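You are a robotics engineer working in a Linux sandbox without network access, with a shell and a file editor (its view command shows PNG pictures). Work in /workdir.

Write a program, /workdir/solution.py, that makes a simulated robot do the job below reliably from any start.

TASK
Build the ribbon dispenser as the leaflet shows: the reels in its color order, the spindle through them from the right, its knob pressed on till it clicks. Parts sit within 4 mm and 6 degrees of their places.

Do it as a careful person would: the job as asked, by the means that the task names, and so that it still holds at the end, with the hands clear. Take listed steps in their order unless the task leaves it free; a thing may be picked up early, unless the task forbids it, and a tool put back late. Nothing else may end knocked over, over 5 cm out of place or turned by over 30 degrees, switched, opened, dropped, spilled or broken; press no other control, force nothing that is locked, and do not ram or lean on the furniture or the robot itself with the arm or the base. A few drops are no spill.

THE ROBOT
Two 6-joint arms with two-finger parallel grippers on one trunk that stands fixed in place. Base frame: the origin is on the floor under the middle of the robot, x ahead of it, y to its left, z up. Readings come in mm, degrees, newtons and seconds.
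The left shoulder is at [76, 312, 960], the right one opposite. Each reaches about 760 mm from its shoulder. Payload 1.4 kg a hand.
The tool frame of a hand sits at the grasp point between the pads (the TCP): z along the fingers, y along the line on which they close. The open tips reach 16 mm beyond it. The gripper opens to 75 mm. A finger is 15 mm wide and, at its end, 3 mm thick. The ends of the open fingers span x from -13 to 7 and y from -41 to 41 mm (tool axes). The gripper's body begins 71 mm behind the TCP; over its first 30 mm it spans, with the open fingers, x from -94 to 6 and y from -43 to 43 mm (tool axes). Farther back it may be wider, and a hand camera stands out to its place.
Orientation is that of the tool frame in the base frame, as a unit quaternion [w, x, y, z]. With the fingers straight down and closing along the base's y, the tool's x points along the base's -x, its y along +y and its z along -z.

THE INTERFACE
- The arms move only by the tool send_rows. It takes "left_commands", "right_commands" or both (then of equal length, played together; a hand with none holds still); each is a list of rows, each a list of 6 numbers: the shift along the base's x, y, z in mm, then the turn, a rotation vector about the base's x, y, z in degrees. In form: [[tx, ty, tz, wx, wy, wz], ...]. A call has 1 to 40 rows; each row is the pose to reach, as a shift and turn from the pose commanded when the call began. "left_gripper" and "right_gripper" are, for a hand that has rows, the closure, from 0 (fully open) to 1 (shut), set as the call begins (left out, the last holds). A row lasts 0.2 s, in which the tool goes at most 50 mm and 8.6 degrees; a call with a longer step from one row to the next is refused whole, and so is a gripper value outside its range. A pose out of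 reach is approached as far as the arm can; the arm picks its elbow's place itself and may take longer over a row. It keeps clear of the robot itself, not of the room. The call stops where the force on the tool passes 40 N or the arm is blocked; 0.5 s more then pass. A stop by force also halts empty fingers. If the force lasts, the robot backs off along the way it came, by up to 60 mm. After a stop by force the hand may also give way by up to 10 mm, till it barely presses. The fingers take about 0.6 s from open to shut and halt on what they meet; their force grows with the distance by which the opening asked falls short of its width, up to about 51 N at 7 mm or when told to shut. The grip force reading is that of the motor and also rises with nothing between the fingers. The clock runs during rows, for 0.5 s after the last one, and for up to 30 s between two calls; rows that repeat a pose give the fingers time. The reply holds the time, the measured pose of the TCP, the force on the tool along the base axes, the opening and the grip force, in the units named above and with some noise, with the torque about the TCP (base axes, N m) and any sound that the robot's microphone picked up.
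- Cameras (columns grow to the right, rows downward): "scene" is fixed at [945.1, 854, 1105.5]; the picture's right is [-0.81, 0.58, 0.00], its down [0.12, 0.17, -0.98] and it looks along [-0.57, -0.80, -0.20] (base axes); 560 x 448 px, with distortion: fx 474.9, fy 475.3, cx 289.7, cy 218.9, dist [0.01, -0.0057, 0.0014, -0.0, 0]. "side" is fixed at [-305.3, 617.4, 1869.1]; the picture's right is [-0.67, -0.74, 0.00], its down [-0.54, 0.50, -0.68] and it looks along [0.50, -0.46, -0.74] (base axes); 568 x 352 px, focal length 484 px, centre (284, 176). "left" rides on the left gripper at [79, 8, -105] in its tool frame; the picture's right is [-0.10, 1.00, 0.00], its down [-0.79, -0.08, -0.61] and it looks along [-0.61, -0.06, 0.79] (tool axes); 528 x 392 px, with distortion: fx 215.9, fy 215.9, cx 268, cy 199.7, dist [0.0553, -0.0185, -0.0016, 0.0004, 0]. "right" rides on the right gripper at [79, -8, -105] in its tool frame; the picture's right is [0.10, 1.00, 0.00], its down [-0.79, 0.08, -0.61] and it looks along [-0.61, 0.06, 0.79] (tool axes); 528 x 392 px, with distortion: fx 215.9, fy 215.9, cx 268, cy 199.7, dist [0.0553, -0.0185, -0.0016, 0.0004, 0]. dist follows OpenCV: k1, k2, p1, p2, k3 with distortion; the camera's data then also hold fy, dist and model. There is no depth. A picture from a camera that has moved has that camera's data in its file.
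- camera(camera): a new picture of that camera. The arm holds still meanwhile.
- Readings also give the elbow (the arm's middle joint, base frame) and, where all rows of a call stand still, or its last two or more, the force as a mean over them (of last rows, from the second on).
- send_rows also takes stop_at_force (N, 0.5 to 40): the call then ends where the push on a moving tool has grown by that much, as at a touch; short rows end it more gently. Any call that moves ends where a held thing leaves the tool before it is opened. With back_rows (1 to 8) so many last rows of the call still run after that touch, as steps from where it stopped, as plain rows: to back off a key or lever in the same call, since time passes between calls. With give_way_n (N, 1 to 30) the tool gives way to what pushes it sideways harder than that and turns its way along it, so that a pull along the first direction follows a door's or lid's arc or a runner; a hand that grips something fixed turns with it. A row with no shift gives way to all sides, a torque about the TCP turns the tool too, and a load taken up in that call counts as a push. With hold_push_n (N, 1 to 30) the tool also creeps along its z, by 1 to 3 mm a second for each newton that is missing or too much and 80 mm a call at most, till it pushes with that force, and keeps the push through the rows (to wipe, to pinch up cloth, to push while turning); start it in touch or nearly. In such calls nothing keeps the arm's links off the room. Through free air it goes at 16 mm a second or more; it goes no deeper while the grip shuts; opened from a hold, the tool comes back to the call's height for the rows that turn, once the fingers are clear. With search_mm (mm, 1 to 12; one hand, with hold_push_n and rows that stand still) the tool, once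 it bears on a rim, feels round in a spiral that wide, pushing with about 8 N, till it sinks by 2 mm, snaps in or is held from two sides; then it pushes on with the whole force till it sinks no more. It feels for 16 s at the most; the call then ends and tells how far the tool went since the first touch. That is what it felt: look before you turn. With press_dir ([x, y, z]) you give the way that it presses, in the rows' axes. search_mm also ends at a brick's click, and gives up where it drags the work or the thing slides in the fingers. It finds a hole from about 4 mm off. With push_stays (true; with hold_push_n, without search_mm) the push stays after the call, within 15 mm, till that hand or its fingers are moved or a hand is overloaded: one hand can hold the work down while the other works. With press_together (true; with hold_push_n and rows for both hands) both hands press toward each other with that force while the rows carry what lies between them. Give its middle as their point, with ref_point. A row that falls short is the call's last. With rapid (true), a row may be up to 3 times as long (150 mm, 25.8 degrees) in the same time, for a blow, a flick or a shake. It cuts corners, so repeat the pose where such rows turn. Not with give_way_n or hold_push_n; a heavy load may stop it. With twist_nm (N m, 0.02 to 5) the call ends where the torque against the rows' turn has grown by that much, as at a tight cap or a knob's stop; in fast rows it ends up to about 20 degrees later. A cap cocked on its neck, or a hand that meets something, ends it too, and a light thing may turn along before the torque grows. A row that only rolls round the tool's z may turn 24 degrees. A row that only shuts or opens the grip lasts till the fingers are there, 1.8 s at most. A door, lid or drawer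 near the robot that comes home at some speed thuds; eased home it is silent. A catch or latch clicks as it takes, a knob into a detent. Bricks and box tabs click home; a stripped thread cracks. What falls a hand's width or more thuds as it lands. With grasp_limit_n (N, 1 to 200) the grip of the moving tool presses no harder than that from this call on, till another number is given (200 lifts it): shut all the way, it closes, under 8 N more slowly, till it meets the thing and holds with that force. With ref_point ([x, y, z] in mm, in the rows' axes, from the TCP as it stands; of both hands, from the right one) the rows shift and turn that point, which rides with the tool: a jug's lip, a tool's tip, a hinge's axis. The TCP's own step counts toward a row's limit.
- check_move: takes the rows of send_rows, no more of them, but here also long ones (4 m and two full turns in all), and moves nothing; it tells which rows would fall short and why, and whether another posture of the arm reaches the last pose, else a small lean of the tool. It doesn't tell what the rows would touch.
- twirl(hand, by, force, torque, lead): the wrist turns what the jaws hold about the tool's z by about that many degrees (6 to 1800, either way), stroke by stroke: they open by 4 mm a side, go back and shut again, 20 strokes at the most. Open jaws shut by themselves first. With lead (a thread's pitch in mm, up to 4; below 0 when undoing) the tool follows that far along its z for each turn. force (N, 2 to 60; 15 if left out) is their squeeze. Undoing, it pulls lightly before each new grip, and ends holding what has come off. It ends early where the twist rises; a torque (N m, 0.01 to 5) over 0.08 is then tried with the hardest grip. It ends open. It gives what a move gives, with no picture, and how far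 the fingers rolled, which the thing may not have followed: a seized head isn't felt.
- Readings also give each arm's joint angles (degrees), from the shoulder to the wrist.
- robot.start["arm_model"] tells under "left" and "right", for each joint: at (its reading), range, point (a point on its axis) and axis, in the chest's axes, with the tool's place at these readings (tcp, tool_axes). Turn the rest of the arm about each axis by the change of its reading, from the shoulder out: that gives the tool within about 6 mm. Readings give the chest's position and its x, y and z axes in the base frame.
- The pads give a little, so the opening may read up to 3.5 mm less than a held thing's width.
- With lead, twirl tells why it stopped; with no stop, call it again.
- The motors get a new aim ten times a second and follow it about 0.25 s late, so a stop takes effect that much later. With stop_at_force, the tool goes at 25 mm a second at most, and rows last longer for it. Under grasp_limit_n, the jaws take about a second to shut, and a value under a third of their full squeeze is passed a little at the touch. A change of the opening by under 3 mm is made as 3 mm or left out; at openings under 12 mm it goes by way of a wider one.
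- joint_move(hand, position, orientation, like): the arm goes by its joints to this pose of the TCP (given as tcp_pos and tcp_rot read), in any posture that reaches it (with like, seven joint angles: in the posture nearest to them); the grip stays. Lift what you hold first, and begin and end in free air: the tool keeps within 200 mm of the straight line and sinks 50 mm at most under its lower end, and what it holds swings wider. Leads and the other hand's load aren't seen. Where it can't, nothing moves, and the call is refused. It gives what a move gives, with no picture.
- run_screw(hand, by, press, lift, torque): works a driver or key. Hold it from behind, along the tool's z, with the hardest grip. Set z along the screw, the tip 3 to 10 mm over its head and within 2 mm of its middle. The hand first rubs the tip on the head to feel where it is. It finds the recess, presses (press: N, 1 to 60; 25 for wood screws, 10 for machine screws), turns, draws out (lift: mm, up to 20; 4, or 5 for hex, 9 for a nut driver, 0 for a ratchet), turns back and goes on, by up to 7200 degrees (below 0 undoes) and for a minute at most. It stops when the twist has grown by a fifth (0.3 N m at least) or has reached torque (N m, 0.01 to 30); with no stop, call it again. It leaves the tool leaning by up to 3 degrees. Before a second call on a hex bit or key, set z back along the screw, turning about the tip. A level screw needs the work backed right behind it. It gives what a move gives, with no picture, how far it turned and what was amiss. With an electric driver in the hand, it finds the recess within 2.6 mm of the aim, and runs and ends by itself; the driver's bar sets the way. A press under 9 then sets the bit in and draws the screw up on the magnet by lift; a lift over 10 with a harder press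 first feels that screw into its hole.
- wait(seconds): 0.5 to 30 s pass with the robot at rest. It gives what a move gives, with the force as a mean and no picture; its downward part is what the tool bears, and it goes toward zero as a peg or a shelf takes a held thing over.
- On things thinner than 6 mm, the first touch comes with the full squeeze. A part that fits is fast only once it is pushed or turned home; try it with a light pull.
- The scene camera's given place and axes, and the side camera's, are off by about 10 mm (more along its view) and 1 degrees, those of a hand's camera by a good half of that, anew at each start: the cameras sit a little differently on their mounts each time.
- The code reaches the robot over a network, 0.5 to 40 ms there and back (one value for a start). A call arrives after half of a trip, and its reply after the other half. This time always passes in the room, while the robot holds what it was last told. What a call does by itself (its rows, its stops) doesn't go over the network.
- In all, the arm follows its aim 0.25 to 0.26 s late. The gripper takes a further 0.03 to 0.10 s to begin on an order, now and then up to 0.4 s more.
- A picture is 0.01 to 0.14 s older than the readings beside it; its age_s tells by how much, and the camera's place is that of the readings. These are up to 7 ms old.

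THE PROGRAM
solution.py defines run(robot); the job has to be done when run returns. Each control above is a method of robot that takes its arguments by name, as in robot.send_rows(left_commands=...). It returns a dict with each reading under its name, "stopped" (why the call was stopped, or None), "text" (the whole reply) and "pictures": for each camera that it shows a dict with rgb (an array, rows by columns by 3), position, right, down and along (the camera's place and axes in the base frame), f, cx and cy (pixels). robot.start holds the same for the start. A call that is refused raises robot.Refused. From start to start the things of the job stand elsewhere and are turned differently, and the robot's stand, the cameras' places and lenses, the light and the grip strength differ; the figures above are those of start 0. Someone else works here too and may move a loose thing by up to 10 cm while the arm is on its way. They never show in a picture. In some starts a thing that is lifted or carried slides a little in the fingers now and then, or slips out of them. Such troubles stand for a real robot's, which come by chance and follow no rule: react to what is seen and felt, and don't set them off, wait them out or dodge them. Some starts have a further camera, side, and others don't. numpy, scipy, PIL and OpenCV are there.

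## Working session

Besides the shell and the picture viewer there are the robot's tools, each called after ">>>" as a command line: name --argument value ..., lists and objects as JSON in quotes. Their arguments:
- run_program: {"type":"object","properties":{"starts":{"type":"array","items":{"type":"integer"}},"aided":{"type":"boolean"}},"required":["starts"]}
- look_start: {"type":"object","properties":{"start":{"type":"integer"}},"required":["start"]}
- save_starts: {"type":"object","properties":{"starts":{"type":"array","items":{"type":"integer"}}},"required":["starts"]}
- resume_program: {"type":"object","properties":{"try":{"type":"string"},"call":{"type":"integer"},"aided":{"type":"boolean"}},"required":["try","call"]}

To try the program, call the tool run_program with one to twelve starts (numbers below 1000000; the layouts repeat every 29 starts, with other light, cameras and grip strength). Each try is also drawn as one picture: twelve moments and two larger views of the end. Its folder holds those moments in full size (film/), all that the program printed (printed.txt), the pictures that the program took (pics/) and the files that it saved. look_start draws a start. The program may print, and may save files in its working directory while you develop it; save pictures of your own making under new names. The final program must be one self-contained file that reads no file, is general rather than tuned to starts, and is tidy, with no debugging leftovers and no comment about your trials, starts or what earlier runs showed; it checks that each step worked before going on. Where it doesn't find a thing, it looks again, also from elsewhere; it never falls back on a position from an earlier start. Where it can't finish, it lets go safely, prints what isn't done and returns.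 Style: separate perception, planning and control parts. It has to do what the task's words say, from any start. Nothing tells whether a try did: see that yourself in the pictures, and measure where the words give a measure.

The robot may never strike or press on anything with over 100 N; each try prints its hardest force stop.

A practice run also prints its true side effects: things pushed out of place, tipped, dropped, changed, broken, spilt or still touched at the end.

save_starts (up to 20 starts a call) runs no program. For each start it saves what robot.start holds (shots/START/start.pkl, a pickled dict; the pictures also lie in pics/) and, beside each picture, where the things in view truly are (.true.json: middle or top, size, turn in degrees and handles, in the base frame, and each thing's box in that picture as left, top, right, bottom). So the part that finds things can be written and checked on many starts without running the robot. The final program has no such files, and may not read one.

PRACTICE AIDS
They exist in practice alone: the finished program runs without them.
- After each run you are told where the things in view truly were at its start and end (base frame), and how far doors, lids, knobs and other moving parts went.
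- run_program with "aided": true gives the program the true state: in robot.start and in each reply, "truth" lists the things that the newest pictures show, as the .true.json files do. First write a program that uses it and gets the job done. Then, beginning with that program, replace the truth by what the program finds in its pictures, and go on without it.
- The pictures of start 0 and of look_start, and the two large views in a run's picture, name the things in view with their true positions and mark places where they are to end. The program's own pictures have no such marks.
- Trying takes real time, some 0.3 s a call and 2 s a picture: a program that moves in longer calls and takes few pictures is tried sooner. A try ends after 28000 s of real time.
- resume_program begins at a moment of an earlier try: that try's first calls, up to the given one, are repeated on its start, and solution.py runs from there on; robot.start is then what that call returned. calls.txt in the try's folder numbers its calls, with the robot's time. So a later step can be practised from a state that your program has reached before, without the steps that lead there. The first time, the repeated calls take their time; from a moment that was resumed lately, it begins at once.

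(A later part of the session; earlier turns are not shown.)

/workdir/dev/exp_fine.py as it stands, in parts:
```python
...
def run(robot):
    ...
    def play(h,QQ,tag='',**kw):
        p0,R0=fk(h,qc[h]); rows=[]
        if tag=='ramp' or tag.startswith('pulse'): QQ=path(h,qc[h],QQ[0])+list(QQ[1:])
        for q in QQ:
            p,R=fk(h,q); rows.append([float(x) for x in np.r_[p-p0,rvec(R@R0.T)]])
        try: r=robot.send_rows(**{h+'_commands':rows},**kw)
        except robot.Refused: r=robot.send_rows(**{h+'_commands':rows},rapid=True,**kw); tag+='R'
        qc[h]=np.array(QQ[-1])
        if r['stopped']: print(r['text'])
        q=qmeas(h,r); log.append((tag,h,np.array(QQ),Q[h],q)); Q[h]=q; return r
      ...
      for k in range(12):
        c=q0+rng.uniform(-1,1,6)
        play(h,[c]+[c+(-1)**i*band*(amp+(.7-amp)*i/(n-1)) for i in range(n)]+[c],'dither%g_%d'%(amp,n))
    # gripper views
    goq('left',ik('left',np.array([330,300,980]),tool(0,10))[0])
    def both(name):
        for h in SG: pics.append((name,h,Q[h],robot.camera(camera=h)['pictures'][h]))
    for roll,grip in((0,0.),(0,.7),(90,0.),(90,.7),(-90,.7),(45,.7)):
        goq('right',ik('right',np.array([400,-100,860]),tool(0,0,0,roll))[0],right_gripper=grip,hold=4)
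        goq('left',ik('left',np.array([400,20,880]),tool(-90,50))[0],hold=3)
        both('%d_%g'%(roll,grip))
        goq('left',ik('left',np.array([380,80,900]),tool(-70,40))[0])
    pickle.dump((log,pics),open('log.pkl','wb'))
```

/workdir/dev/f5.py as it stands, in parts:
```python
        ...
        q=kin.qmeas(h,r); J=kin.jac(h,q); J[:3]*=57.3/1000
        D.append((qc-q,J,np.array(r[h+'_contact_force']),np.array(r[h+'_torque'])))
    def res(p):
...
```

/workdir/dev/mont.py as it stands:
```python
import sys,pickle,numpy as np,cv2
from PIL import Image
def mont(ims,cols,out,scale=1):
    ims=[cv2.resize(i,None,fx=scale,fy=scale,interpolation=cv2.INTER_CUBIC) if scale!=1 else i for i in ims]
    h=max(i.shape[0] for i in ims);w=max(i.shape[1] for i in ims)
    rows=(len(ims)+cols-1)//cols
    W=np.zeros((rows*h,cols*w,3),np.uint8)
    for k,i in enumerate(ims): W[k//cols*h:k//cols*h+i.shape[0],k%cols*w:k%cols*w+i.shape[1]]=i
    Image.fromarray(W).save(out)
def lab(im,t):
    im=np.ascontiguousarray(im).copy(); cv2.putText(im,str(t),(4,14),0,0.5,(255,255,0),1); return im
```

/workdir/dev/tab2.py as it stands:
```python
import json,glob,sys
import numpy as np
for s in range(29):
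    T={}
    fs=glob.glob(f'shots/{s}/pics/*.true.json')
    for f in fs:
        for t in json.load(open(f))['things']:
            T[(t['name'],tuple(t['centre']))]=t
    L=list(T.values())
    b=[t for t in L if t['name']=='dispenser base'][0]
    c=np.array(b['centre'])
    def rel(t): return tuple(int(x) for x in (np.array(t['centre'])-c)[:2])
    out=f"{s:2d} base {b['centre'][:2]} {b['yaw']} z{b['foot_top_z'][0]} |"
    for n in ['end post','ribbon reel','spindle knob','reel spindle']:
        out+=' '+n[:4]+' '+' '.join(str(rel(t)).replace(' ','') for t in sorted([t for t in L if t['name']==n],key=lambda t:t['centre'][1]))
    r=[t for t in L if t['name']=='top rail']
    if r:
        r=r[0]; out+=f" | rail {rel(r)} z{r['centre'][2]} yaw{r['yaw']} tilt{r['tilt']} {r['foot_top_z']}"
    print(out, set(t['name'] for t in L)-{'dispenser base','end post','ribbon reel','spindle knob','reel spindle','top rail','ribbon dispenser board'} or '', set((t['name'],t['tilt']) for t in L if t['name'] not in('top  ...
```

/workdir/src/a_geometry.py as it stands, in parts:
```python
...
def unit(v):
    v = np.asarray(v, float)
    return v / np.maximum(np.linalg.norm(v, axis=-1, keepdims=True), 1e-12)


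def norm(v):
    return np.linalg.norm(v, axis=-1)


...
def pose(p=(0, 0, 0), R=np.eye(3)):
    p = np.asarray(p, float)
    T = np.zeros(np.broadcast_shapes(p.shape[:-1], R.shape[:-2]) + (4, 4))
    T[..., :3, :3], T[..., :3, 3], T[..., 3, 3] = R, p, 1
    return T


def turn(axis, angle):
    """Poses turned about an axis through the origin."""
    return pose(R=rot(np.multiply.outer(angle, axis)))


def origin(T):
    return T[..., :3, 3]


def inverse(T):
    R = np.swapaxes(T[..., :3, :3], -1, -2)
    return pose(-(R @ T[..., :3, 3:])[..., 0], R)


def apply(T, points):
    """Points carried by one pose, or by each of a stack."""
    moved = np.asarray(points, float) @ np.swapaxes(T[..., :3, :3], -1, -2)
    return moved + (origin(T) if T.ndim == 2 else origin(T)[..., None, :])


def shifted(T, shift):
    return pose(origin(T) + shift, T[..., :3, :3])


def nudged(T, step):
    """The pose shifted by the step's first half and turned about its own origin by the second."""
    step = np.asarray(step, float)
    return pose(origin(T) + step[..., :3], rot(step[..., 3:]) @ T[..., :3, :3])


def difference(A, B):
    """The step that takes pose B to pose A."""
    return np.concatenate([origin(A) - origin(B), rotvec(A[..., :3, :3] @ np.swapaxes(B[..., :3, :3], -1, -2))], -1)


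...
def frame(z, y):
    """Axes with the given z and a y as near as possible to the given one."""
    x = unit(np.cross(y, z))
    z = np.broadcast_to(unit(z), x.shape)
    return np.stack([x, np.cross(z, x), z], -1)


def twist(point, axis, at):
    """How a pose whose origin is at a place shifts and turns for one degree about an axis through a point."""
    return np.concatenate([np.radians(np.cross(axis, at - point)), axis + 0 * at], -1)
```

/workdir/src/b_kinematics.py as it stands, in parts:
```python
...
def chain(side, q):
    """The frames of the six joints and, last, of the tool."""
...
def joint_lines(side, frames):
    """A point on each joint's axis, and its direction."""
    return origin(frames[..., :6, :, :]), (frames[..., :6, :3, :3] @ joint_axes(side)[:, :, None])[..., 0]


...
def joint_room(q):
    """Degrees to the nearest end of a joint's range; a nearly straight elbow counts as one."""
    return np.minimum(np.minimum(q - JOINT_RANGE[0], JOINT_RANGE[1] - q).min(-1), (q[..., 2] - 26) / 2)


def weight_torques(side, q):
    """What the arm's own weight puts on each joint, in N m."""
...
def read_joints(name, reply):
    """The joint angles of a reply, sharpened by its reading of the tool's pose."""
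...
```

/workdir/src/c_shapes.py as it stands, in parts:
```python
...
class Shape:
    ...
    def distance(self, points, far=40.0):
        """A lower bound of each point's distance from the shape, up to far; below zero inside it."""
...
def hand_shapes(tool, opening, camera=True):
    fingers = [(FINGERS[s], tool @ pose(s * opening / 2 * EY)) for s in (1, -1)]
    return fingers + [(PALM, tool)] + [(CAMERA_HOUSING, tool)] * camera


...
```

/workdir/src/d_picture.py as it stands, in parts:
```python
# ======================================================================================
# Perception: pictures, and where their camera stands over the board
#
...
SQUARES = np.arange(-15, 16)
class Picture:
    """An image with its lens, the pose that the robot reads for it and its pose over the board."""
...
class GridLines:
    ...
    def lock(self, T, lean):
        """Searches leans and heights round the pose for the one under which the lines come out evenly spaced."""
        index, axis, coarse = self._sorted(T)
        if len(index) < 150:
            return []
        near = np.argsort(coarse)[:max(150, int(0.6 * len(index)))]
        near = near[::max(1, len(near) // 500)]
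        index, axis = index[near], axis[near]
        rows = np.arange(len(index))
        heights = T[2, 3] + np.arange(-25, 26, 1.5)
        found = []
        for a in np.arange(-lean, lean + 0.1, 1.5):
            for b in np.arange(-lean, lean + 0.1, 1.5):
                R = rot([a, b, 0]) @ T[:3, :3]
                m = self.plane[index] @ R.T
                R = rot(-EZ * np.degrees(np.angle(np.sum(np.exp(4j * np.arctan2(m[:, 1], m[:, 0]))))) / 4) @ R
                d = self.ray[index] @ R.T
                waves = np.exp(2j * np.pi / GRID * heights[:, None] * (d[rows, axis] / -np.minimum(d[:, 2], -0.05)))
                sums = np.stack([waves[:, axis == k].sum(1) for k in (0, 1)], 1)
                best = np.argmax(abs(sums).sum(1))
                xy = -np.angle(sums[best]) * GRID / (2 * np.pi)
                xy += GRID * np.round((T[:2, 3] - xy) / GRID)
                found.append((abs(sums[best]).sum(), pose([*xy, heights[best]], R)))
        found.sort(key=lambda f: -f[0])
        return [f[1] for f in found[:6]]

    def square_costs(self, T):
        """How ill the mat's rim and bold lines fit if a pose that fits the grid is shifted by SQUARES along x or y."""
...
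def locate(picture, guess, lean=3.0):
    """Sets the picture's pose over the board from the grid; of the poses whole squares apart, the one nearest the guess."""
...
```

```bash
cd /workdir; cat > src/f_calibration.py <<'E'
def nominal_mount(side):
    """A hand camera's pose in its tool frame, as the robot's data sheet has it."""
    return pose([79.4, 7.6 * side, -105], frame([-0.6095, -0.0598 * side, 0.7905], [-0.7868, -0.0772 * side, -0.6124]))


class ArmModel:
    """Where an arm's camera and fingers truly are over the board for its joint readings, learnt from located pictures.

    The unknowns are the robot's stand, the camera's mount, and each joint's offset, sag under weight and play.
    """

    PRIOR = np.array([[300, 300, 60, 1, 1, 3], [5, 5, 5, 0.7, 0.7, 0.7], [2, 2, 2, 4, 2, 2], [0.5] * 6, [0.2] * 6], float)
    NOISE = np.repeat([0.4, 0.1], 3)

    def __init__(self, side, stand):
        self.side, self.first_stand = side, stand
        self.values = np.zeros((5, 6))
        self.samples = []
        self.local = (np.zeros(6), np.zeros(6))
        self.tool_in_camera = None
        self._derive()

    def _derive(self):
        self.stand = nudged(np.eye(4), self.values[0]) @ self.first_stand
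        self.mount = nominal_mount(self.side) @ nudged(np.eye(4), self.values[1])

    def _joint_error(self, q, way):
        return self.values[2] + self.values[3] * weight_torques(self.side, q) + self.values[4] * way

    def _near_error(self, q, way):
        """The joints' error, with what the newest picture left unexplained for postures near its own."""
        at, rest = self.local
        return self._joint_error(q, way) + rest * np.exp(-((q - at) ** 2).sum(-1, keepdims=True) / 800)

    def _correction(self):
        return np.eye(4) if self.tool_in_camera is None else self.mount @ self.tool_in_camera

    def frames(self, q, way=0):
        """The true frames of the joints and, last, of the tool."""
        frames = self.stand @ chain(self.side, q + self._near_error(q, way))
        frames[..., 6, :, :] = frames[..., 6, :, :] @ self._correction()
        return frames

    def camera_on_tool(self):
        return inverse(self._correction()) @ self.mount

    def joints_for(self, tool, way=0):
        """The readings at which the tool truly has these poses, and the joints' room there."""
        true, room = joints_for(self.side, inverse(self.stand) @ tool @ inverse(self._correction()))
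        q = true - self._near_error(true - self._joint_error(true, way), way)
        return q, np.minimum(room, joint_room(q))

    def _jacobian(self, q, way):
        frames = self.stand @ chain(self.side, q + self._joint_error(q, way))
        camera = frames[:, 6] @ self.mount
        at, own = origin(camera)[:, None], np.swapaxes(camera[:, :3, :3], 1, 2)
        joints = twist(*joint_lines(self.side, frames), at)
        board = np.broadcast_to(np.eye(3), own.shape)
        columns = [np.concatenate([board, 0 * board], -1), twist(0 * at, board, at), np.concatenate([own, 0 * own], -1),
                   twist(at, own, at + 0 * own), joints, joints * weight_torques(self.side, q)[..., None], joints * way[..., None]]
        return camera, np.swapaxes(np.concatenate(columns, 1), 1, 2)

    def learn(self, q, way, camera):
        self.samples = [s for s in self.samples if abs(s[0] - q).max() > 2 or abs(s[1] - way).max() > 0.5][-120:] + [(q, way, camera)]
        self.refit()
        self.anchor(q, way, camera)

    def refit(self):
        q, way, seen = map(np.array, zip(*self.samples))
        prior = 1 / self.PRIOR.ravel()
        for round_ in range(4):
            camera, J = self._jacobian(q, way)
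            miss = difference(seen, camera) / self.NOISE
            trust = (1 + (miss ** 2).mean(1) / 9 * (round_ > 1)) ** -0.5
            A = np.vstack([(J / self.NOISE[:, None] * trust[:, None, None]).reshape(-1, 30), np.diag(prior)])
            b = np.r_[(miss * trust[:, None]).ravel(), -prior * self.values.ravel()]
            self.values = self.values + np.linalg.lstsq(A, b, rcond=None)[0].reshape(5, 6)
            self._derive()

    def anchor(self, q, way, camera):
        """Makes the model agree with one picture exactly."""
        true = joints_for(self.side, inverse(self.stand) @ camera @ inverse(self.mount))[0]
        self.local = (q, true - q - self._joint_error(q, way))

    def shift_board(self, shift):
        self.first_stand = shifted(self.first_stand, shift)
        self.samples = [(q, way, shifted(camera, shift)) for q, way, camera in self.samples]
        self.refit()


E
cat > dev/rig0.py <<'E'
from lib import *
NOMINAL_STAND=pose([-490,40,-749])
def aimed(p,yaw=0,tilt=0,lean=0,roll=0):
    return shifted(turn(EZ,yaw)@turn(EY,-tilt)@turn(EX,lean)@turn(EZ,roll)@turn(EY,180),p)
LOG=[];PICS=[]
class Arm:
    BIAS=np.array([0,-.1,-.3,-.1,0,0])
    def __init__(self,rig,name):
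        self.rig,self.name,self.side=rig,name,SIDES[name]; self.model=ArmModel(self.side,NOMINAL_STAND)
        self.q=None; self.way=np.zeros(6); self.read(rig.robot.start); self.aim=self.q.copy(); self.extra=np.zeros((2,6))
    def read(self,r):
        q=read_joints(self.name,r)
        if self.q is not None: self.way=np.clip(self.way+(q-self.q)/.17,-1,1)
        self.q=q; self.opening=r[self.name+'_opening']; self.force=np.array(r[self.name+'_contact_force'])
    def tool(self): return self.model.frames(self.q,self.way)[6]
    def band(self,q):
        return np.array([.3,.9,1.1,1.1,.95,.9])+np.array([0,.1,.03,0,0,0])*abs(weight_torques(self.side,q))
    def send(self,cmds,tag='',**kw):
        C=[self.aim]
        for c in cmds:
            d=difference(*chain(self.side,np.array([c,C[-1]]))[:,6]); n=int(max(norm(d[:3])/42,norm(d[3:])/7.6))+1
            C+=[C[-1]+(c-C[-1])*(i+1)/n for i in range(n)]
        C=np.array(C[1:]); q0=self.q
        for i in range(0,len(C),40):
            c=C[i:i+40]; rows=difference(chain(self.side,c)[:,6],chain(self.side,self.aim)[6])
            r=self.rig.robot.send_rows(**{self.name+'_commands':rows.tolist()},**kw); self.aim=c[-1]; self.rig.read(r)
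            if r['stopped']: print(tag,'STOP',r['stopped']); break
        LOG.append((tag,self.name,C,q0,self.q,{k:v for k,v in r.items() if k not in('pictures','truth')}))
        return r
    def follow(self,path,tag='',hold=2,relax=True,**kw):
        path=np.array(path); step=np.diff(np.vstack([self.q,path]),axis=0)
        way=np.clip(step/.03,-1,1)*(np.ptp(np.vstack([self.q,path]),axis=0)>.08)
        c=path+self.BIAS+way*self.band(path)
        return self.send(list(c)+[c[-1]]*hold+[path[-1]+self.BIAS]*relax,tag,**kw)
    def go(self,q,tag='',speed=25,**kw):
        d=difference(*chain(self.side,np.array([q,self.q]))[:,6]); n=int(max(norm(d[:3])/speed,abs(q-self.q).max()/(speed/5))*1.4)+2
        s=(1-np.cos(np.arange(1,n+1)/n*np.pi))/2
        return self.follow(self.q+np.outer(s,q-self.q),tag,**kw)
    def to(self,T,tag='',**kw):
        q,room=self.model.joints_for(T); assert room>0,(tag,q,room); return self.go(q,tag,**kw)
    def line(self,T,tag='',speed=8,**kw):
        T0=self.tool(); d=difference(T,T0); n=int(max(norm(d[:3])/speed,norm(d[3:])/3))+1
        q,room=self.model.joints_for(nudged(T0,np.outer(np.arange(1,n+1)/n,d)),self.way); assert room.min()>0,(tag,q,room); return self.follow(q,tag,**kw)
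    def grip(self,opening,tag='',**kw):
        return self.send([self.aim]*4,tag,**{self.name+'_gripper':1-opening/75},**kw)
    def look(self,tag='',learn=True,lean=3):
        d=self.rig.robot.camera(camera=self.name)['pictures'][self.name]
        p=Picture(d); guess=self.tool()@self.model.camera_on_tool(); L=locate(p,guess,lean)
        if p.located and not self.model.samples:
            c=L.square_costs(p.pose)+.5*(SQUARES*20/100)**2; p.pose=shifted(p.pose,np.r_[SQUARES[c.argmin(1)]*20,0])
        print(tag,self.name,p.located,p.grid_fit[0],'%.2f'%p.grid_fit[1],difference(p.pose,guess),SQUARES[L.square_costs(p.pose).argmin(1)] if p.located else '')
        if p.located: (self.model.learn if learn else self.model.anchor)(self.q,self.way,p.pose)
        PICS.append(dict(tag=tag,name=self.name,data=d,pose=p.pose,located=p.located,q=self.q,aim=self.aim,way=self.way,opening=self.opening,tools={a.name:(a.tool(),a.opening) for a in self.rig.arms}))
        return p
    def settle(self,T,tag='',tol=1.,n=4):
        for i in range(n):
            self.look(tag); e=difference(T,self.tool()); print('   err',e)
            if norm(e[:3])<tol: break
            self.follow([self.model.joints_for(T,self.way)[0]],tag+'_inch',hold=2)
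SURVEY=((340,280,1000,0,15,0),(400,300,960,10,30,25),(400,200,930,-15,35,0),(420,130,920,-40,35,0),(430,150,920,0,45,0),(430,230,930,-20,10,-40),(430,260,930,-20,10,45),(400,300,930,-60,30,0),(340,280,1000,0,15,0))
class Rig:
    def __init__(self,robot):
        self.robot=robot; self.arms=[Arm(self,n) for n in SIDES]; self.left,self.right=self.arms
    def read(self,r):
        for a in self.arms: a.read(r)
    def survey_q(self,a,k):
        x,y,z,yaw,tilt,roll=SURVEY[k]; s=a.side
        return joints_for(s,aimed([x,y*s,z],yaw*s,tilt,0,roll*s))[0]
    def calibrate(self):
        for a in self.arms: a.go(self.survey_q(a,0))
        for a in self.arms:
            for k in range(len(SURVEY)):
                if k: a.go(self.survey_q(a,k))
                a.look('cal',lean=7.5 if k<2 else 3)
            print(a.model.values)
    def home(self,a): a.go(self.survey_q(a,0))
    def dump(self): pickle.dump((LOG,PICS,{a.name:a.model.values for a in self.arms}),open('log.pkl','wb'))
def camera_aim(a,eye,target,off=15):
    "tool pose for a camera at eye that sees target off the fingers"
    z=unit(np.subtract(target,eye)); C=pose(eye,frame(z,EZ))@turn(EX,-off)
    return C@inverse(a.model.camera_on_tool())
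E
sed -i 's/heights = T\[2, 3\] + np.arange(-25, 26, 1.5)/heights = T[2, 3] + np.arange(-8 * lean, 8 * lean, 1.5)/' src/d_picture.py
cat > solution.py <<'E'
import sys
sys.path.insert(0,'/workdir/dev')
from rig0 import *
def run(robot):
    rig=Rig(robot)
    try: go(rig,robot)
    finally: rig.dump()
def go(rig,robot):
    L,R=rig.arms; rig.calibrate(); rng=np.random.default_rng(0)
    for a in rig.arms:
        a.to(aimed([-60,170*a.side,130],0,-10))
        for o in(75,50,25,12,0): a.grip(o); a.look('finger')
        a.grip(75); rig.home(a)
    # post
    G=aimed([90,200,68],0,50)
    L.to(shifted(G,[-50,0,70])); L.look('pre'); L.grip(40); L.line(shifted(G,[-30,0,30])); L.settle(shifted(G,[-30,0,30]),'pre',2,2); L.line(G); L.settle(G,'at',1.,3)
    L.grip(0,'close'); L.look('closed',False); print(L.opening)
    L.line(shifted(L.tool(),[0,0,30]),'lift',speed=4); L.look('lifted')
    H=aimed([-20,60,120],0,50); L.line(shifted(L.tool(),[-20,0,50])); L.line(H,speed=15); L.look('post')
    for eye in([-70,-80,70],[-120,-40,80],[-30,-90,110]):
        R.to(camera_aim(R,eye,[-20,60,60],8)); R.look('post')
    rig.home(R)
    H=aimed([40,82,105],0,55); L.line(H,speed=15); L.look('hover')
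    for k in range(36):
        dq=rng.choice([-1,1],6)*rng.uniform(0,.6,6)*(rng.random(6)<.6); back=L.model.joints_for(H)[0]-L.q
        dq=np.where(abs(back)>.4,np.sign(back)*abs(dq),dq); dq[0]*=.6
        L.follow([L.q+dq],'inch',hold=2); LOG[-1]+=(dq,); L.look('inch')
    for k in range(6):
        L.settle(shifted(H,rng.uniform(-2,2,3)),'settle',.5,4)
    R.to(camera_aim(R,[-30,-70,130],[40,82,40],8)); R.look('hover'); rig.home(R)
    T=aimed([40,82,75],0,55)
    L.line(T,'down',speed=2); L.look('down',False)
    R.to(camera_aim(R,[-30,-70,130],[40,82,40],8)); R.look('down'); rig.home(R)
    L.line(H,'up',speed=4); L.look('up')
E
python -c "
import solution
from rig0 import *
for s in(1,-1):
  for x,y,z,yaw,tilt,roll in SURVEY: print(joints_for(s,aimed([x,y*s,z],yaw*s,tilt,0,roll*s)))
class A: model=ArmModel(-1,pose([-410,0,-749]))
for eye in([-70,-80,70],[-120,-40,80],[-30,-90,110],[-30,-70,130]): T=camera_aim(A,eye,[-20,60,60],8); print(origin(T),A.model.joints_for(T))
"; python dev/tab2.py | head -32
```

```text
(array([  4.09,  -2.26, 101.54,  65.76,  91.06,   3.95]), np.float64(22.240943715528545))
(array([ -1.96,  -3.79, 115.57,  38.46,  94.01,  31.98]), np.float64(44.78675578820528))
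(array([ 16.67,  -1.99, 122.28,  24.72,  90.96,   1.37]), np.float64(48.13933499620301))
(array([ 22.74,   8.72, 113.04,  24.46,  80.2 , -14.28]), np.float64(43.52154716777038))
(array([ 27.88,   4.3 , 122.6 ,  11.63, 109.31,  20.51]), np.float64(48.29840904564769))
(array([ 15.06,  21.  ,  90.5 ,  58.54,  89.14, -44.86]), np.float64(29.461661653348514))
(array([ 1.7 , 22.27, 88.81, 59.41, 86.87, 26.96]), np.float64(28.585330105278615))
(array([ -7.01,   8.06, 107.87,  51.36,  62.6 , -63.89]), np.float64(36.64301051436213))
(array([  4.09,  -2.26, 101.54,  65.76,  91.06,   3.95]), np.float64(22.240943715528545))
(array([  4.09,  -2.26, 101.54,  65.76,  91.06,   3.95]), np.float64(22.240943715528545))
(array([ -1.96,  -3.79, 115.57,  38.46,  94.01,  31.98]), np.float64(44.78675578820528))
(array([ 16.67,  -1.99, 122.28,  24.72,  90.96,   1.37]), np.float64(48.13933499620301))
(array([ 22.74,   8.72, 113.04,  24.46,  80.2 , -14.28]), np.float64(43.52154716777038))
(array([ 27.88,   4.3 , 122.6 ,  11.63, 109.31,  20.51]), np.float64(48.29840904564769))
(array([ 15.06,  21.  ,  90.5 ,  58.54,  89.14, -44.86]), np.float64(29.461661653348514))
(array([ 1.7 , 22.27, 88.81, 59.41, 86.87, 26.96]), np.float64(28.585330105278615))
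(array([ -7.01,   8.06, 107.87,  51.36,  62.6 , -63.89]), np.float64(36.64301051436213))
(array([  4.09,  -2.26, 101.54,  65.76,  91.06,   3.95]), np.float64(22.240943715528545))
[-25.56  43.87  78.3 ] (array([ 38.99,  29.07, 123.37, -24.55,  64.32, -13.04]), np.float64(48.686840556163155))
[-26.63  53.1   78.63] (array([ 47.56,  27.8 , 122.78, -22.74,  92.02,   7.18]), np.float64(48.388674729840275))
[-21.2   39.16  84.97] (array([ 38.49,  33.25, 101.61,  14.06,  60.44, -33.7 ]), np.float64(37.80720025634046))
[-20.36  52.91  83.23] (array([ 42.44,  38.87,  88.69,  27.94,  68.74, -32.89]), np.float64(31.342811293687838))
 0 base [555.0, -37.0] -91.0 z749.0 | end  (52,200) (52,280) ribb (-58,-340) (-17,-216) (-162,201) (-36,232) (-121,341) spin (-195,-203) reel (-146,-4) | rail (125, -339) z753.0 yaw81.0 tilt14 [740.0, 766.0]  
 1 base [498.0, 58.0] -90.0 z749.0 | end  (49,200) (48,280) ribb (-101,-291) (-73,-202) (-131,199) (-47,250) (-110,383) spin (-143,-224) reel (-146,-6) | rail (115, -309) z757.0 yaw-169.0 tilt6 [740.0, 773.0]  
 2 base [555.0, 10.0] -90.0 z749.0 | end  (50,200) (50,280) ribb (-37,-278) (-56,-174) (-87,170) (-45,250) (-130,300) spin (-126,-210) reel (-146,-5) | rail (157, -320) z753.0 yaw-15.0 tilt4 [740.0, 765.0]  
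 3 base [450.0, 60.0] -89.0 z749.0 | end  (48,201) (48,281) ribb (-55,-400) (-69,-206) (-102,158) (-47,250) (-132,313) spin (-182,-293) reel (-145,-7) | rail (63, -331) z763.0 yaw86.0 tilt0 [757.0, 769.0]  
 4 base [455.0, -40.0] -90.0 z749.0 | end  (50,200) (50,280) ribb (-32,-350) (-6,-170) (-130,200) (-34,229) (-101,370) spin (-121,-243) reel (-146,-5) | rail (94, -310) z761.0 yaw70.0 tilt4 [749.0, 774.0]  
 5 base [455.0, 10.0] -90.0 z749.0 | end  (50,200) (50,280) ribb (-57,-388) (-52,-197) (-156,215) (-45,250) (-114,378) spin (-177,-233) reel (-146,-5) | rail (131, -320) z758.0 yaw-172.0 tilt14 [740.0, 775.0]  
 6 base [501.0, -133.0] -90.0 z749.0 | end  (50,200) (50,280) ribb (3,-378) (28,-184) (-134,164) (-45,250) (-89,338) spin (-125,-273) reel (-146,-5) | rail (138, -345) z752.0 yaw105.0 tilt9 [740.0, 764.0]  
 7 base [509.0, -48.0] -91.0 z749.0 | end  (52,200) (53,280) ribb (-14,-390) (-43,-219) (-178,175) (-43,217) (-99,293) spin (-134,-329) reel (-146,-4) | rail (111, -277) z755.0 yaw8.0 tilt0 [749.0, 761.0]  
 8 base [610.0, -91.0] -90.0 z749.0 | end  (49,201) (48,281) ribb (-110,-388) (-75,-199) (-171,202) (-47,250) (-135,347) spin (-155,-252) reel (-145,-6) | rail (113, -151) z755.0 yaw-83.0 tilt0 [749.0, 761.0]  
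 9 base [555.0, -140.0] -90.0 z749.0 | end  (50,200) (50,280) ribb (8,-322) (-9,-195) (-177,185) (-45,250) (-83,369) spin (-149,-285) reel (-146,-5) | rail (136, -342) z753.0 yaw-107.0 tilt9 [740.0, 765.0]  
10 base [498.0, -133.0] -90.0 z749.0 | end  (50,200) (50,280) ribb (-25,-304) (-10,-185) (-155,233) (-45,250) (-72,399) spin (-108,-207) reel (-146,-5) | rail (119, -316) z756.0 yaw133.0 tilt6 [740.0, 772.0]  
11 base [448.0, -42.0] -89.0 z749.0 | end  (48,200) (47,280) ribb (-111,-336) (-63,-225) (-161,194) (-48,249) (-116,334) spin (-148,-224) reel (-146,-7) | rail (99, -311) z755.0 yaw2.0 tilt0 [749.0, 761.0]  
12 base [505.0, -90.0] -90.0 z749.0 | end  (50,200) (50,280) ribb (-48,-281) (25,-187) (-181,163) (-45,250) (-130,360) spin (-148,-215) reel (-146,-5) | rail (134, -279) z756.0 yaw-17.0 tilt8 [740.0, 772.0]  
13 base [605.0, -40.0] -90.0 z749.0 | end  (50,200) (50,280) ribb (-82,-360) (-40,-220) (-130,200) (-27,236) (-104,391) spin (-109,-236) reel (-146,-6) | rail (35, -262) z760.0 yaw82.0 tilt21 [749.0, 771.0]  
14 base [553.0, 22.0] -89.0 z749.0 | end  (48,200) (47,280) ribb (-16,-327) (-58,-243) (-132,199) (-29,254) (-84,345) spin (-194,-277) reel (-146,-7) | rail (134, -332) z758.0 yaw-153.0 tilt18 [740.0, 776.0]  
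15 base [505.0, -40.0] -90.0 z749.0 | end  (50,200) (50,280) ribb (-110,-390) (-62,-210) (-176,205) (-45,250) (-130,300) spin (-211,-270) reel (-146,-5) | rail (76, -320) z762.0 yaw-54.0 tilt4 [749.0, 775.0]  {('spindle knob', 29)}
16 base [455.0, 10.0] -90.0 z749.0 | end  (50,200) (50,280) ribb (27,-381) (-20,-212) (-85,160) (-52,269) (-114,346) spin (-97,-252) reel (-146,-5) | rail (108, -169) z755.0 yaw96.0 tilt0 [749.0, 761.0]  
17 base [555.0, -90.0] -90.0 z749.0 | end  (50,200) (50,280) ribb (-10,-332) (-15,-174) (-176,197) (-45,250) (-111,345) spin (-129,-216) reel (-146,-5) | rail (82, -328) z763.0 yaw-80.0 tilt0 [757.0, 769.0]  
18 base [555.0, -90.0] -90.0 z749.0 | end  (50,200) (50,280) ribb (-100,-382) (-77,-187) (-188,235) (-47,266) (-100,396) spin (-196,-212) reel (-146,-5) | rail (118, -263) z755.0 yaw89.0 tilt0 [749.0, 761.0]  
19 base [555.0, -40.0] -90.0 z749.0 | end  (50,200) (50,280) ribb (-28,-331) (-36,-230) (-81,161) (-45,250) (-136,354) spin (-180,-249) reel (-146,-6) | rail (163, -256) z756.0 yaw172.0 tilt6 [740.0, 772.0]  
20 base [555.0, 10.0] -90.0 z749.0 | end  (50,200) (50,280) ribb (-70,-375) (-40,-220) (-98,151) (-51,270) (-133,336) spin (-113,-234) reel (-146,-6) | rail (80, -237) z763.0 yaw66.0 tilt0 [757.0, 769.0]  
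21 base [455.0, -40.0] -90.0 z749.0 | end  (50,200) (50,280) ribb (-82,-382) (-83,-202) (-118,154) (-33,260) (-130,300) spin (-187,-314) reel (-146,-6) | rail (153, -323) z752.0 yaw61.0 tilt5 [740.0, 764.0]  
22 base [505.0, -90.0] -90.0 z749.0 | end  (50,200) (50,280) ribb (-50,-384) (-40,-220) (-182,164) (-24,270) (-85,353) spin (-132,-275) reel (-146,-5) | rail (55, -341) z763.0 yaw-101.0 tilt0 [757.0, 769.0]  
23 base [455.0, -40.0] -90.0 z749.0 | end  (50,200) (50,280) ribb (-53,-339) (-76,-197) (-99,156) (-45,250) (-139,363) spin (-222,-210) reel (-146,-6) | rail (127, -323) z754.0 yaw-41.0 tilt6 [740.0, 769.0]  {('spindle knob', 90)}
24 base [605.0, -140.0] -90.0 z749.0 | end  (50,200) (50,280) ribb (-72,-372) (-73,-171) (-179,201) (-45,250) (-131,365) spin (-168,-264) reel (-146,-5) | rail (148, -343) z757.0 yaw-12.0 tilt6 [740.0, 774.0]  
25 base [557.0, -89.0] -91.0 z749.0 | end  (52,199) (53,279) ribb (-23,-391) (-7,-212) (-128,201) (-17,234) (-49,337) spin (-195,-290) reel (-146,-4) | rail (105, -314) z755.0 yaw173.0 tilt0 [749.0, 761.0]  
26 base [555.0, 10.0] -90.0 z749.0 | end  (50,200) (50,280) ribb (-4,-313) (-6,-182) (-188,212) (-45,250) (-136,321) spin (-140,-240) reel (-146,-6) | rail (97, -268) z762.0 yaw98.0 tilt16 [748.0, 776.0]  
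27 base [500.0, -22.0] -91.0 z749.0 | end  (52,199) (53,279) ribb (-31,-380) (-71,-196) (-96,151) (-42,251) (-130,332) spin (-149,-274) reel (-146,-4) | rail (143, -336) z753.0 yaw-153.0 tilt4 [740.0, 766.0]  
28 base [550.0, -42.0] -90.0 z749.0 | end  (52,199) (53,279) ribb (-125,-311) (-42,-220) (-159,150) (-32,263) (-89,343) spin (-190,-277) reel (-145,-5) | rail (99, -325) z760.0 yaw14.0 tilt15 [744.0, 776.0]  
```

```bash
cd /workdir; sed -i 's/for eye in(\[-70,-80,70\],\[-120,-40,80\],\[-30,-90,110\]):/for eye in([-70,-150,70],[-150,-110,80],[-30,-150,110]):/; s/camera_aim(R,\[-30,-70,130\],\[40,82,40\],8)/camera_aim(R,[-20,-120,140],[40,82,40],12)/g' solution.py; python -c "
import solution
from rig0 import *
class A: model=ArmModel(-1,pose([-415,-10,-749]))
M=ArmModel(1,pose([-415,-10,-749]))
for eye,t,H in [(e,[-20,60,60],aimed([-20,60,120],0,50)) for e in([-70,-150,70],[-150,-110,80],[-30,-150,110])]+[([-20,-120,140],[40,82,40],aimed([40,82,75],0,55))]:
  T=camera_aim(A,eye,t,8); pts=np.vstack([apply(P,s.cloud) for s,P in hand_shapes(T,75)])
  print(origin(T),A.model.joints_for(T),pts[:,2].min(),min(s.distance(apply(inverse(P),pts)).min() for s,P in hand_shapes(H,12)+[(BASE,pose([40,0,0]))]),M.joints_for(H))
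"
```

```text
[-39.38 -22.22  81.04] (array([ 30.59,  23.72, 130.89, -22.17,  52.6 , -23.45]), np.float64(44.10714896800786)) 39.609940605390996 21.511550370187564 (array([ 44.28,  13.05, 127.57,  -1.09, 122.33,  32.08]), np.float64(47.430612743796445))
[-69.81  -5.44  84.87] (array([ 44.03,  17.36, 140.29, -32.24,  83.  ,   0.65]), np.float64(34.708969791517404)) 49.71508998475501 -0.5483136634187531 (array([ 44.28,  13.05, 127.57,  -1.09, 122.33,  32.08]), np.float64(47.430612743796445))
[-23.57 -19.    96.4 ] (array([ 31.05,  26.95, 110.7 ,  11.68,  52.66, -40.03]), np.float64(42.34831157778388)) 78.4250824271096 6.90757537676474 (array([ 44.28,  13.05, 127.57,  -1.09, 122.33,  32.08]), np.float64(47.430612743796445))
[15.9   0.21 99.4 ] (array([ 35.16,  35.06,  92.37,  23.92,  69.26, -27.34]), np.float64(33.18377912803792)) 80.7682886224541 -4.197166874794334 (array([ 36.22,  25.76, 128.22, -23.02, 118.95,  22.79]), np.float64(46.78444044251182))
```

>>> run_program --starts '[5]' --aided true

```text
start 5: the program ran to its end; ended at 272 s after 223 calls; force stops 0; side effects: ribbon post is still touched; picture: runs/009_start5/film.png
truly, at the start (base frame, mm): dispenser base middle [455.0, 10.0, 771.0], turned -90.0 degrees; end post middle [505.0, 210.0, 799.0], turned -90.0 degrees; end post middle [505.0, 290.0, 799.0], turned -90.0 degrees; ribbon reel middle [403.0, -187.0, 760.0], turned 33.0 degrees; ribbon reel middle [341.0, 388.0, 760.0], turned -65.0 degrees; ribbon reel middle [398.0, -378.0, 760.0], turned 34.0 degrees; ribbon reel middle [299.0, 225.0, 760.0], turned 7.0 degrees; ribbon reel middle [410.0, 260.0, 760.0], turned -122.0 degrees; reel spindle middle [309.0, 5.0, 765.0], turned -180.0 degrees; top rail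 middle [586.0, -310.0, 758.0], turned -172.0 degrees; spindle knob middle [278.0, -223.0, 759.0], turned -18.0 degrees; ribbon dispenser board middle [415.0, 10.0, 752.0], turned -90.0 degrees
truly, at the end (base frame, mm): dispenser base middle [477.0, 9.0, 771.0], turned -103.0 degrees; end post middle [458.0, 93.0, 834.0], turned -90.0 degrees; end post middle [505.0, 290.0, 799.0], turned -90.0 degrees; ribbon reel middle [403.0, -187.0, 760.0], turned 33.0 degrees; ribbon reel middle [341.0, 388.0, 760.0], turned -65.0 degrees; ribbon reel middle [398.0, -378.0, 760.0], turned 34.0 degrees; ribbon reel middle [299.0, 225.0, 760.0], turned 7.0 degrees; ribbon reel middle [410.0, 260.0, 760.0], turned -122.0 degrees; reel spindle middle [310.0, 5.0, 765.0], turned -180.0 degrees; top rail middle [586.0, -309.0, 757.0], turned -172.0 degrees; spindle knob middle [278.0, -223.0, 759.0], turned -18.0 degrees; ribbon dispenser board middle [415.0, 10.0, 752.0], turned -90.0 degrees; ribbon dispenser leaflet middle [735.0, 37.0, 873.0], turned -97.0 degrees
 [ 0.28 -0.4  -0.41  0.06 -0.07  0.04] [-5 -5]
   err [ 2.96  0.01  3.43 -0.38 -0.58  0.3 ]
settle left True 777 0.80 [-0.02  0.33  0.47  0.04  0.09 -0.02] [ -5 -10]
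   err [ 0.71  0.02  0.8  -0.3  -0.28  0.08]
settle left True 745 0.80 [-0.13  0.14  0.22 -0.    0.05 -0.03] [-5 -5]
   err [ 0.86 -0.04  0.65 -0.28 -0.29  0.11]
settle left True 796 0.80 [ 0.34  0.05 -0.49 -0.07 -0.12  0.08] [ -5 -10]
   err [-0.18 -0.59  3.16 -0.32 -0.25  0.09]
settle left True 779 0.80 [-0.22  0.46 -0.17  0.02 -0.01 -0.06] [-5 -5]
   err [-0.14 -0.44  2.   -0.2  -0.09  0.14]
settle left True 768 0.85 [-0.   -0.32  0.34 -0.    0.02  0.03] [ -5 -10]
   err [-0.53  0.02  0.87 -0.22 -0.15 -0.01]
settle left True 756 0.83 [-0.34  0.12  0.29 -0.09  0.07 -0.08] [-5 -5]
   err [ 0.18 -0.41  1.   -0.21 -0.27  0.09]
settle left True 838 0.79 [ 0.43 -0.34 -0.57  0.14 -0.02  0.12] [-5 -5]
   err [ 3.03 -2.2   2.13 -0.34 -0.23 -0.04]
settle left True 757 0.80 [ 0.03  0.29  0.35 -0.01  0.05  0.  ] [-5 -5]
   err [ 1.04 -1.03  2.13 -0.45 -0.4   0.1 ]
settle left True 736 0.79 [-0.39 -0.14  0.12 -0.04 -0.04  0.02] [ -5 -10]
   err [ 1.34 -0.97  1.82 -0.39 -0.34  0.04]
settle left True 774 0.84 [-0.24  0.7   0.23 -0.1   0.08 -0.18] [-5 -5]
   err [ 1.59 -1.14  1.47 -0.31 -0.34  0.18]
settle left True 675 0.85 [ 0.13 -0.27 -0.18  0.05 -0.15  0.17] [-5 -5]
   err [-2.22 -1.96  0.82 -0.24  0.03 -0.29]
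settle left True 777 0.83 [ 0.6   0.15 -0.22  0.02  0.05  0.01] [-5 -5]
   err [-1.07 -2.13  2.26 -0.22 -0.24 -0.15]
settle left True 721 0.84 [-0.22  0.16  0.4  -0.05  0.05 -0.02] [-5 -5]
   err [-0.81 -2.14  1.59 -0.14 -0.26 -0.08]
settle left True 709 0.84 [ 0.33  0.24 -0.51  0.05 -0.07 -0.03] [ -5 -10]
   err [-1.23 -2.23  1.91 -0.21 -0.19 -0.06]
settle left True 659 0.82 [-0.29 -0.48  0.38 -0.09  0.01  0.03] [-5 -5]
   err [-0.96  0.42 -1.16 -0.12 -0.17 -0.22]
settle left True 1003 0.73 [-0.25  0.35 -0.98  0.06 -0.14 -0.02] [ -5 -10]
   err [ 4.17 -2.72  5.21 -0.71 -0.86  0.27]
settle left True 787 0.79 [ 0.28 -1.12  0.02  0.05  0.    0.12] [-5 -5]
   err [ 0.42  0.31  1.36 -0.19 -0.29 -0.01]
settle left True 888 0.77 [-0.2   0.34  0.21 -0.01 -0.03 -0.08] [-5 -5]
   err [ 1.94 -1.15  2.44 -0.62 -0.46  0.29]
hover right True 3044 0.87 [ 0.34  0.23  0.15 -0.04  0.05  0.18] [  0 -15]
down left True 786 0.71 [ 1.36  0.25  0.97  0.2  -0.02  0.39] [ -5 -15]
down right True 2971 0.89 [ 0.2  -0.53  0.09 -0.03 -0.06 -0.09] [  0 -15]
up left True 735 0.86 [-0.56 -0.05 -0.41 -0.15  0.16 -0.17] [-5 -5]
```

```bash
cd /workdir; grep -v "^inch\|^settle" runs/009_start5/printed.txt | head -75; cat > dev/e1.py <<'E'
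from lib import *
LOG,PICS,V=pickle.load(open('runs/009_start5/log.pkl','rb'))
sel=[i for i,p in enumerate(PICS) if p['tag'] in('pre','at','closed','lifted','post','hover','down','up')]
sel=[i for i in sel if not(PICS[i]['tag'] in('pre','at') and PICS[i+1]['tag']==PICS[i]['tag'])]
mont([lab(PICS[i]['data']['rgb'][::-1,::-1],f"{i} {PICS[i]['tag']} {PICS[i]['name']}") for i in sel],4,'view/a.png')
E
python dev/e1.py
```

```text
cal left True 2476 0.81 [ 75.72 -46.51   9.91  -1.57   2.06  -0.41] [ 0 -5]
cal left True 1566 0.91 [-2.05 -1.51 -1.41  0.44 -0.03 -0.27] [  0 -15]
cal left True 2886 0.90 [-1.09  1.55 -1.72  0.1  -0.06 -0.04] [0 0]
cal left True 2469 0.85 [ 0.18 -0.08  1.87  0.27  0.32  0.11] [0 0]
cal left True 1391 0.84 [-0.29 -1.32 -1.5   0.14 -0.03 -0.18] [-5 -5]
cal left True 2218 0.82 [-0.08 -0.84 -0.29 -0.21  0.06 -0.09] [0 0]
cal left True 2620 0.88 [ 0.5   0.88  0.57 -0.16 -0.01  0.11] [  0 -10]
cal left True 1644 0.89 [-0.6   0.45  0.23  0.21 -0.2   0.03] [ 0 -2]
cal left True 2601 0.85 [-0.35  1.05 -0.26 -0.16  0.1   0.05] [ 0 -5]
[[ 91.82 -44.43   1.54   0.27  -1.03   0.24]
 [  0.25   6.01  -7.03  -0.66  -0.28  -0.19]
 [ -0.12   0.16  -0.44   2.85  -1.8   -0.29]
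 [  0.     0.07   0.12   0.     0.53  -0.02]
 [ -0.13  -0.01   0.03   0.01  -0.05  -0.07]]
cal right True 4178 0.94 [67.87 42.77  8.71  1.21  1.51  3.74] [0 0]
cal right True 2559 0.98 [-0.87  3.03 -1.84 -0.88  0.46  0.1 ] [0 0]
cal right True 3845 0.98 [ 0.66 -3.6  -2.89 -1.05 -0.19 -0.04] [ 0 -5]
cal right True 3717 0.96 [ 0.42 -0.98  0.39 -0.05  0.09 -0.01] [  0 -10]
cal right True 2150 0.98 [-0.78  0.76 -1.94 -0.09 -0.2   0.11] [-5 -5]
cal right True 3842 0.94 [ 0.52  1.16  0.64 -0.08 -0.02  0.11] [ 0 -2]
cal right True 3580 0.96 [-0.89  0.67  0.29 -0.11 -0.21 -0.03] [0 0]
cal right True 3224 0.97 [-0.4   0.48  0.53 -0.4  -0.05  0.05] [ 0 -2]
cal right True 4161 0.94 [-0.39 -0.36 -0.39  0.05  0.01 -0.02] [0 0]
[[ 89.21  45.08   5.67  -0.13  -1.23  -0.35]
 [  2.43   0.59 -11.83  -0.32   0.2   -0.48]
 [ -0.16   0.58  -0.5    1.98  -2.5   -3.34]
 [ -0.     0.05   0.12   0.03   0.39  -0.01]
 [ -0.12   0.01   0.01  -0.03  -0.04   0.  ]]
finger left True 4857 0.82 [ 0.62 -0.3  -1.17 -0.16 -0.4   0.11] [ 0 -5]
finger left True 4955 0.84 [ 0.04 -0.08  0.06  0.01 -0.01  0.05] [ 0 -5]
finger left True 4870 0.83 [ 0.1  -0.08  0.08 -0.01  0.01 -0.02] [ 0 -5]
finger left True 5002 0.83 [-0.12 -0.08 -0.04  0.01 -0.03 -0.01] [ 0 -5]
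finger left True 4936 0.83 [ 0.11  0.09  0.03 -0.02  0.01 -0.02] [ 0 -5]
finger right True 4494 0.91 [ 0.56  0.21 -1.   -0.02 -0.43  0.  ] [0 0]
finger right True 4555 0.89 [-0.02 -0.19 -0.02  0.04 -0.   -0.07] [0 0]
finger right True 4815 0.92 [ 0.15 -0.    0.11  0.    0.09  0.01] [0 0]
finger right True 4840 0.91 [ 0.01 -0.02 -0.06  0.01 -0.07  0.01] [0 0]
finger right True 4832 0.93 [-0.06  0.05  0.01 -0.01  0.05  0.01] [0 0]
pre left True 1370 0.91 [ 0.38 -0.32 -0.47  0.02  0.    0.06] [ -5 -15]
pre left True 1815 0.81 [-0.61 -0.17  0.08  0.11  0.19 -0.17] [ -5 -15]
   err [ 0.68  4.88  1.1  -0.29 -0.47  0.64]
pre left True 1727 0.77 [ 0.42  0.    0.2  -0.05 -0.01 -0.03] [ -5 -15]
   err [ 2.24  1.08  1.98 -0.2  -0.58  0.29]
at left True 1990 0.71 [-0.52  0.12  0.11  0.03  0.05  0.06] [ -5 -15]
   err [-0.11  2.29  0.98 -0.08 -0.26  0.35]
at left True 1923 0.71 [ 0.2  -0.15  0.04  0.    0.04  0.04] [ -5 -15]
   err [-0.25  1.42  0.88 -0.08 -0.28  0.24]
at left False 1992 0.68 [0. 0. 0. 0. 0. 0.] 
   err [ 2.39  0.42  3.04 -0.2  -0.49  0.17]
closed left True 2042 0.74 [-0.2   0.3   0.12 -0.01 -0.06  0.02] [ -5 -15]
11.1
lifted left True 1488 0.84 [ 0.96  0.29 -0.2  -0.04 -0.13 -0.01] [-10 -15]
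post left True 1549 0.80 [ 0.23 -0.9  -0.24 -0.07 -0.16 -0.07] [-5 -5]
post right True 2340 0.89 [-1.19 -0.36 -0.19 -0.05  0.   -0.18] [  0 -15]
post right True 2117 0.82 [ 0.39  0.07 -0.23  0.02 -0.04  0.04] [  0 -15]
post right True 2983 0.90 [-0.    0.48  0.12  0.01 -0.09 -0.02] [  0 -15]
hover left True 1473 0.76 [-0.91 -0.5  -0.03 -0.04  0.14 -0.14] [-5 -5]
   err [13.37  2.34  9.38 -2.36 -3.2   1.69]
   err [13.6   1.28  9.53 -1.49 -2.87  1.37]
   err [ 2.41 -1.23  1.62 -0.78 -1.15  0.  ]
   err [ 2.19 -1.24  2.21 -0.71 -0.63  0.07]
   err [ 1.12  0.41  0.41 -0.64 -0.69  0.1 ]
   err [ 2.96  0.01  3.43 -0.38 -0.58  0.3 ]
   err [ 0.71  0.02  0.8  -0.3  -0.28  0.08]
   err [ 0.86 -0.04  0.65 -0.28 -0.29  0.11]
   err [-0.18 -0.59  3.16 -0.32 -0.25  0.09]
   err [-0.14 -0.44  2.   -0.2  -0.09  0.14]
   err [-0.53  0.02  0.87 -0.22 -0.15 -0.01]
   err [ 0.18 -0.41  1.   -0.21 -0.27  0.09]
   err [ 3.03 -2.2   2.13 -0.34 -0.23 -0.04]
   err [ 1.04 -1.03  2.13 -0.45 -0.4   0.1 ]
   err [ 1.34 -0.97  1.82 -0.39 -0.34  0.04]
   err [ 1.59 -1.14  1.47 -0.31 -0.34  0.18]
   err [-2.22 -1.96  0.82 -0.24  0.03 -0.29]
   err [-1.07 -2.13  2.26 -0.22 -0.24 -0.15]
```

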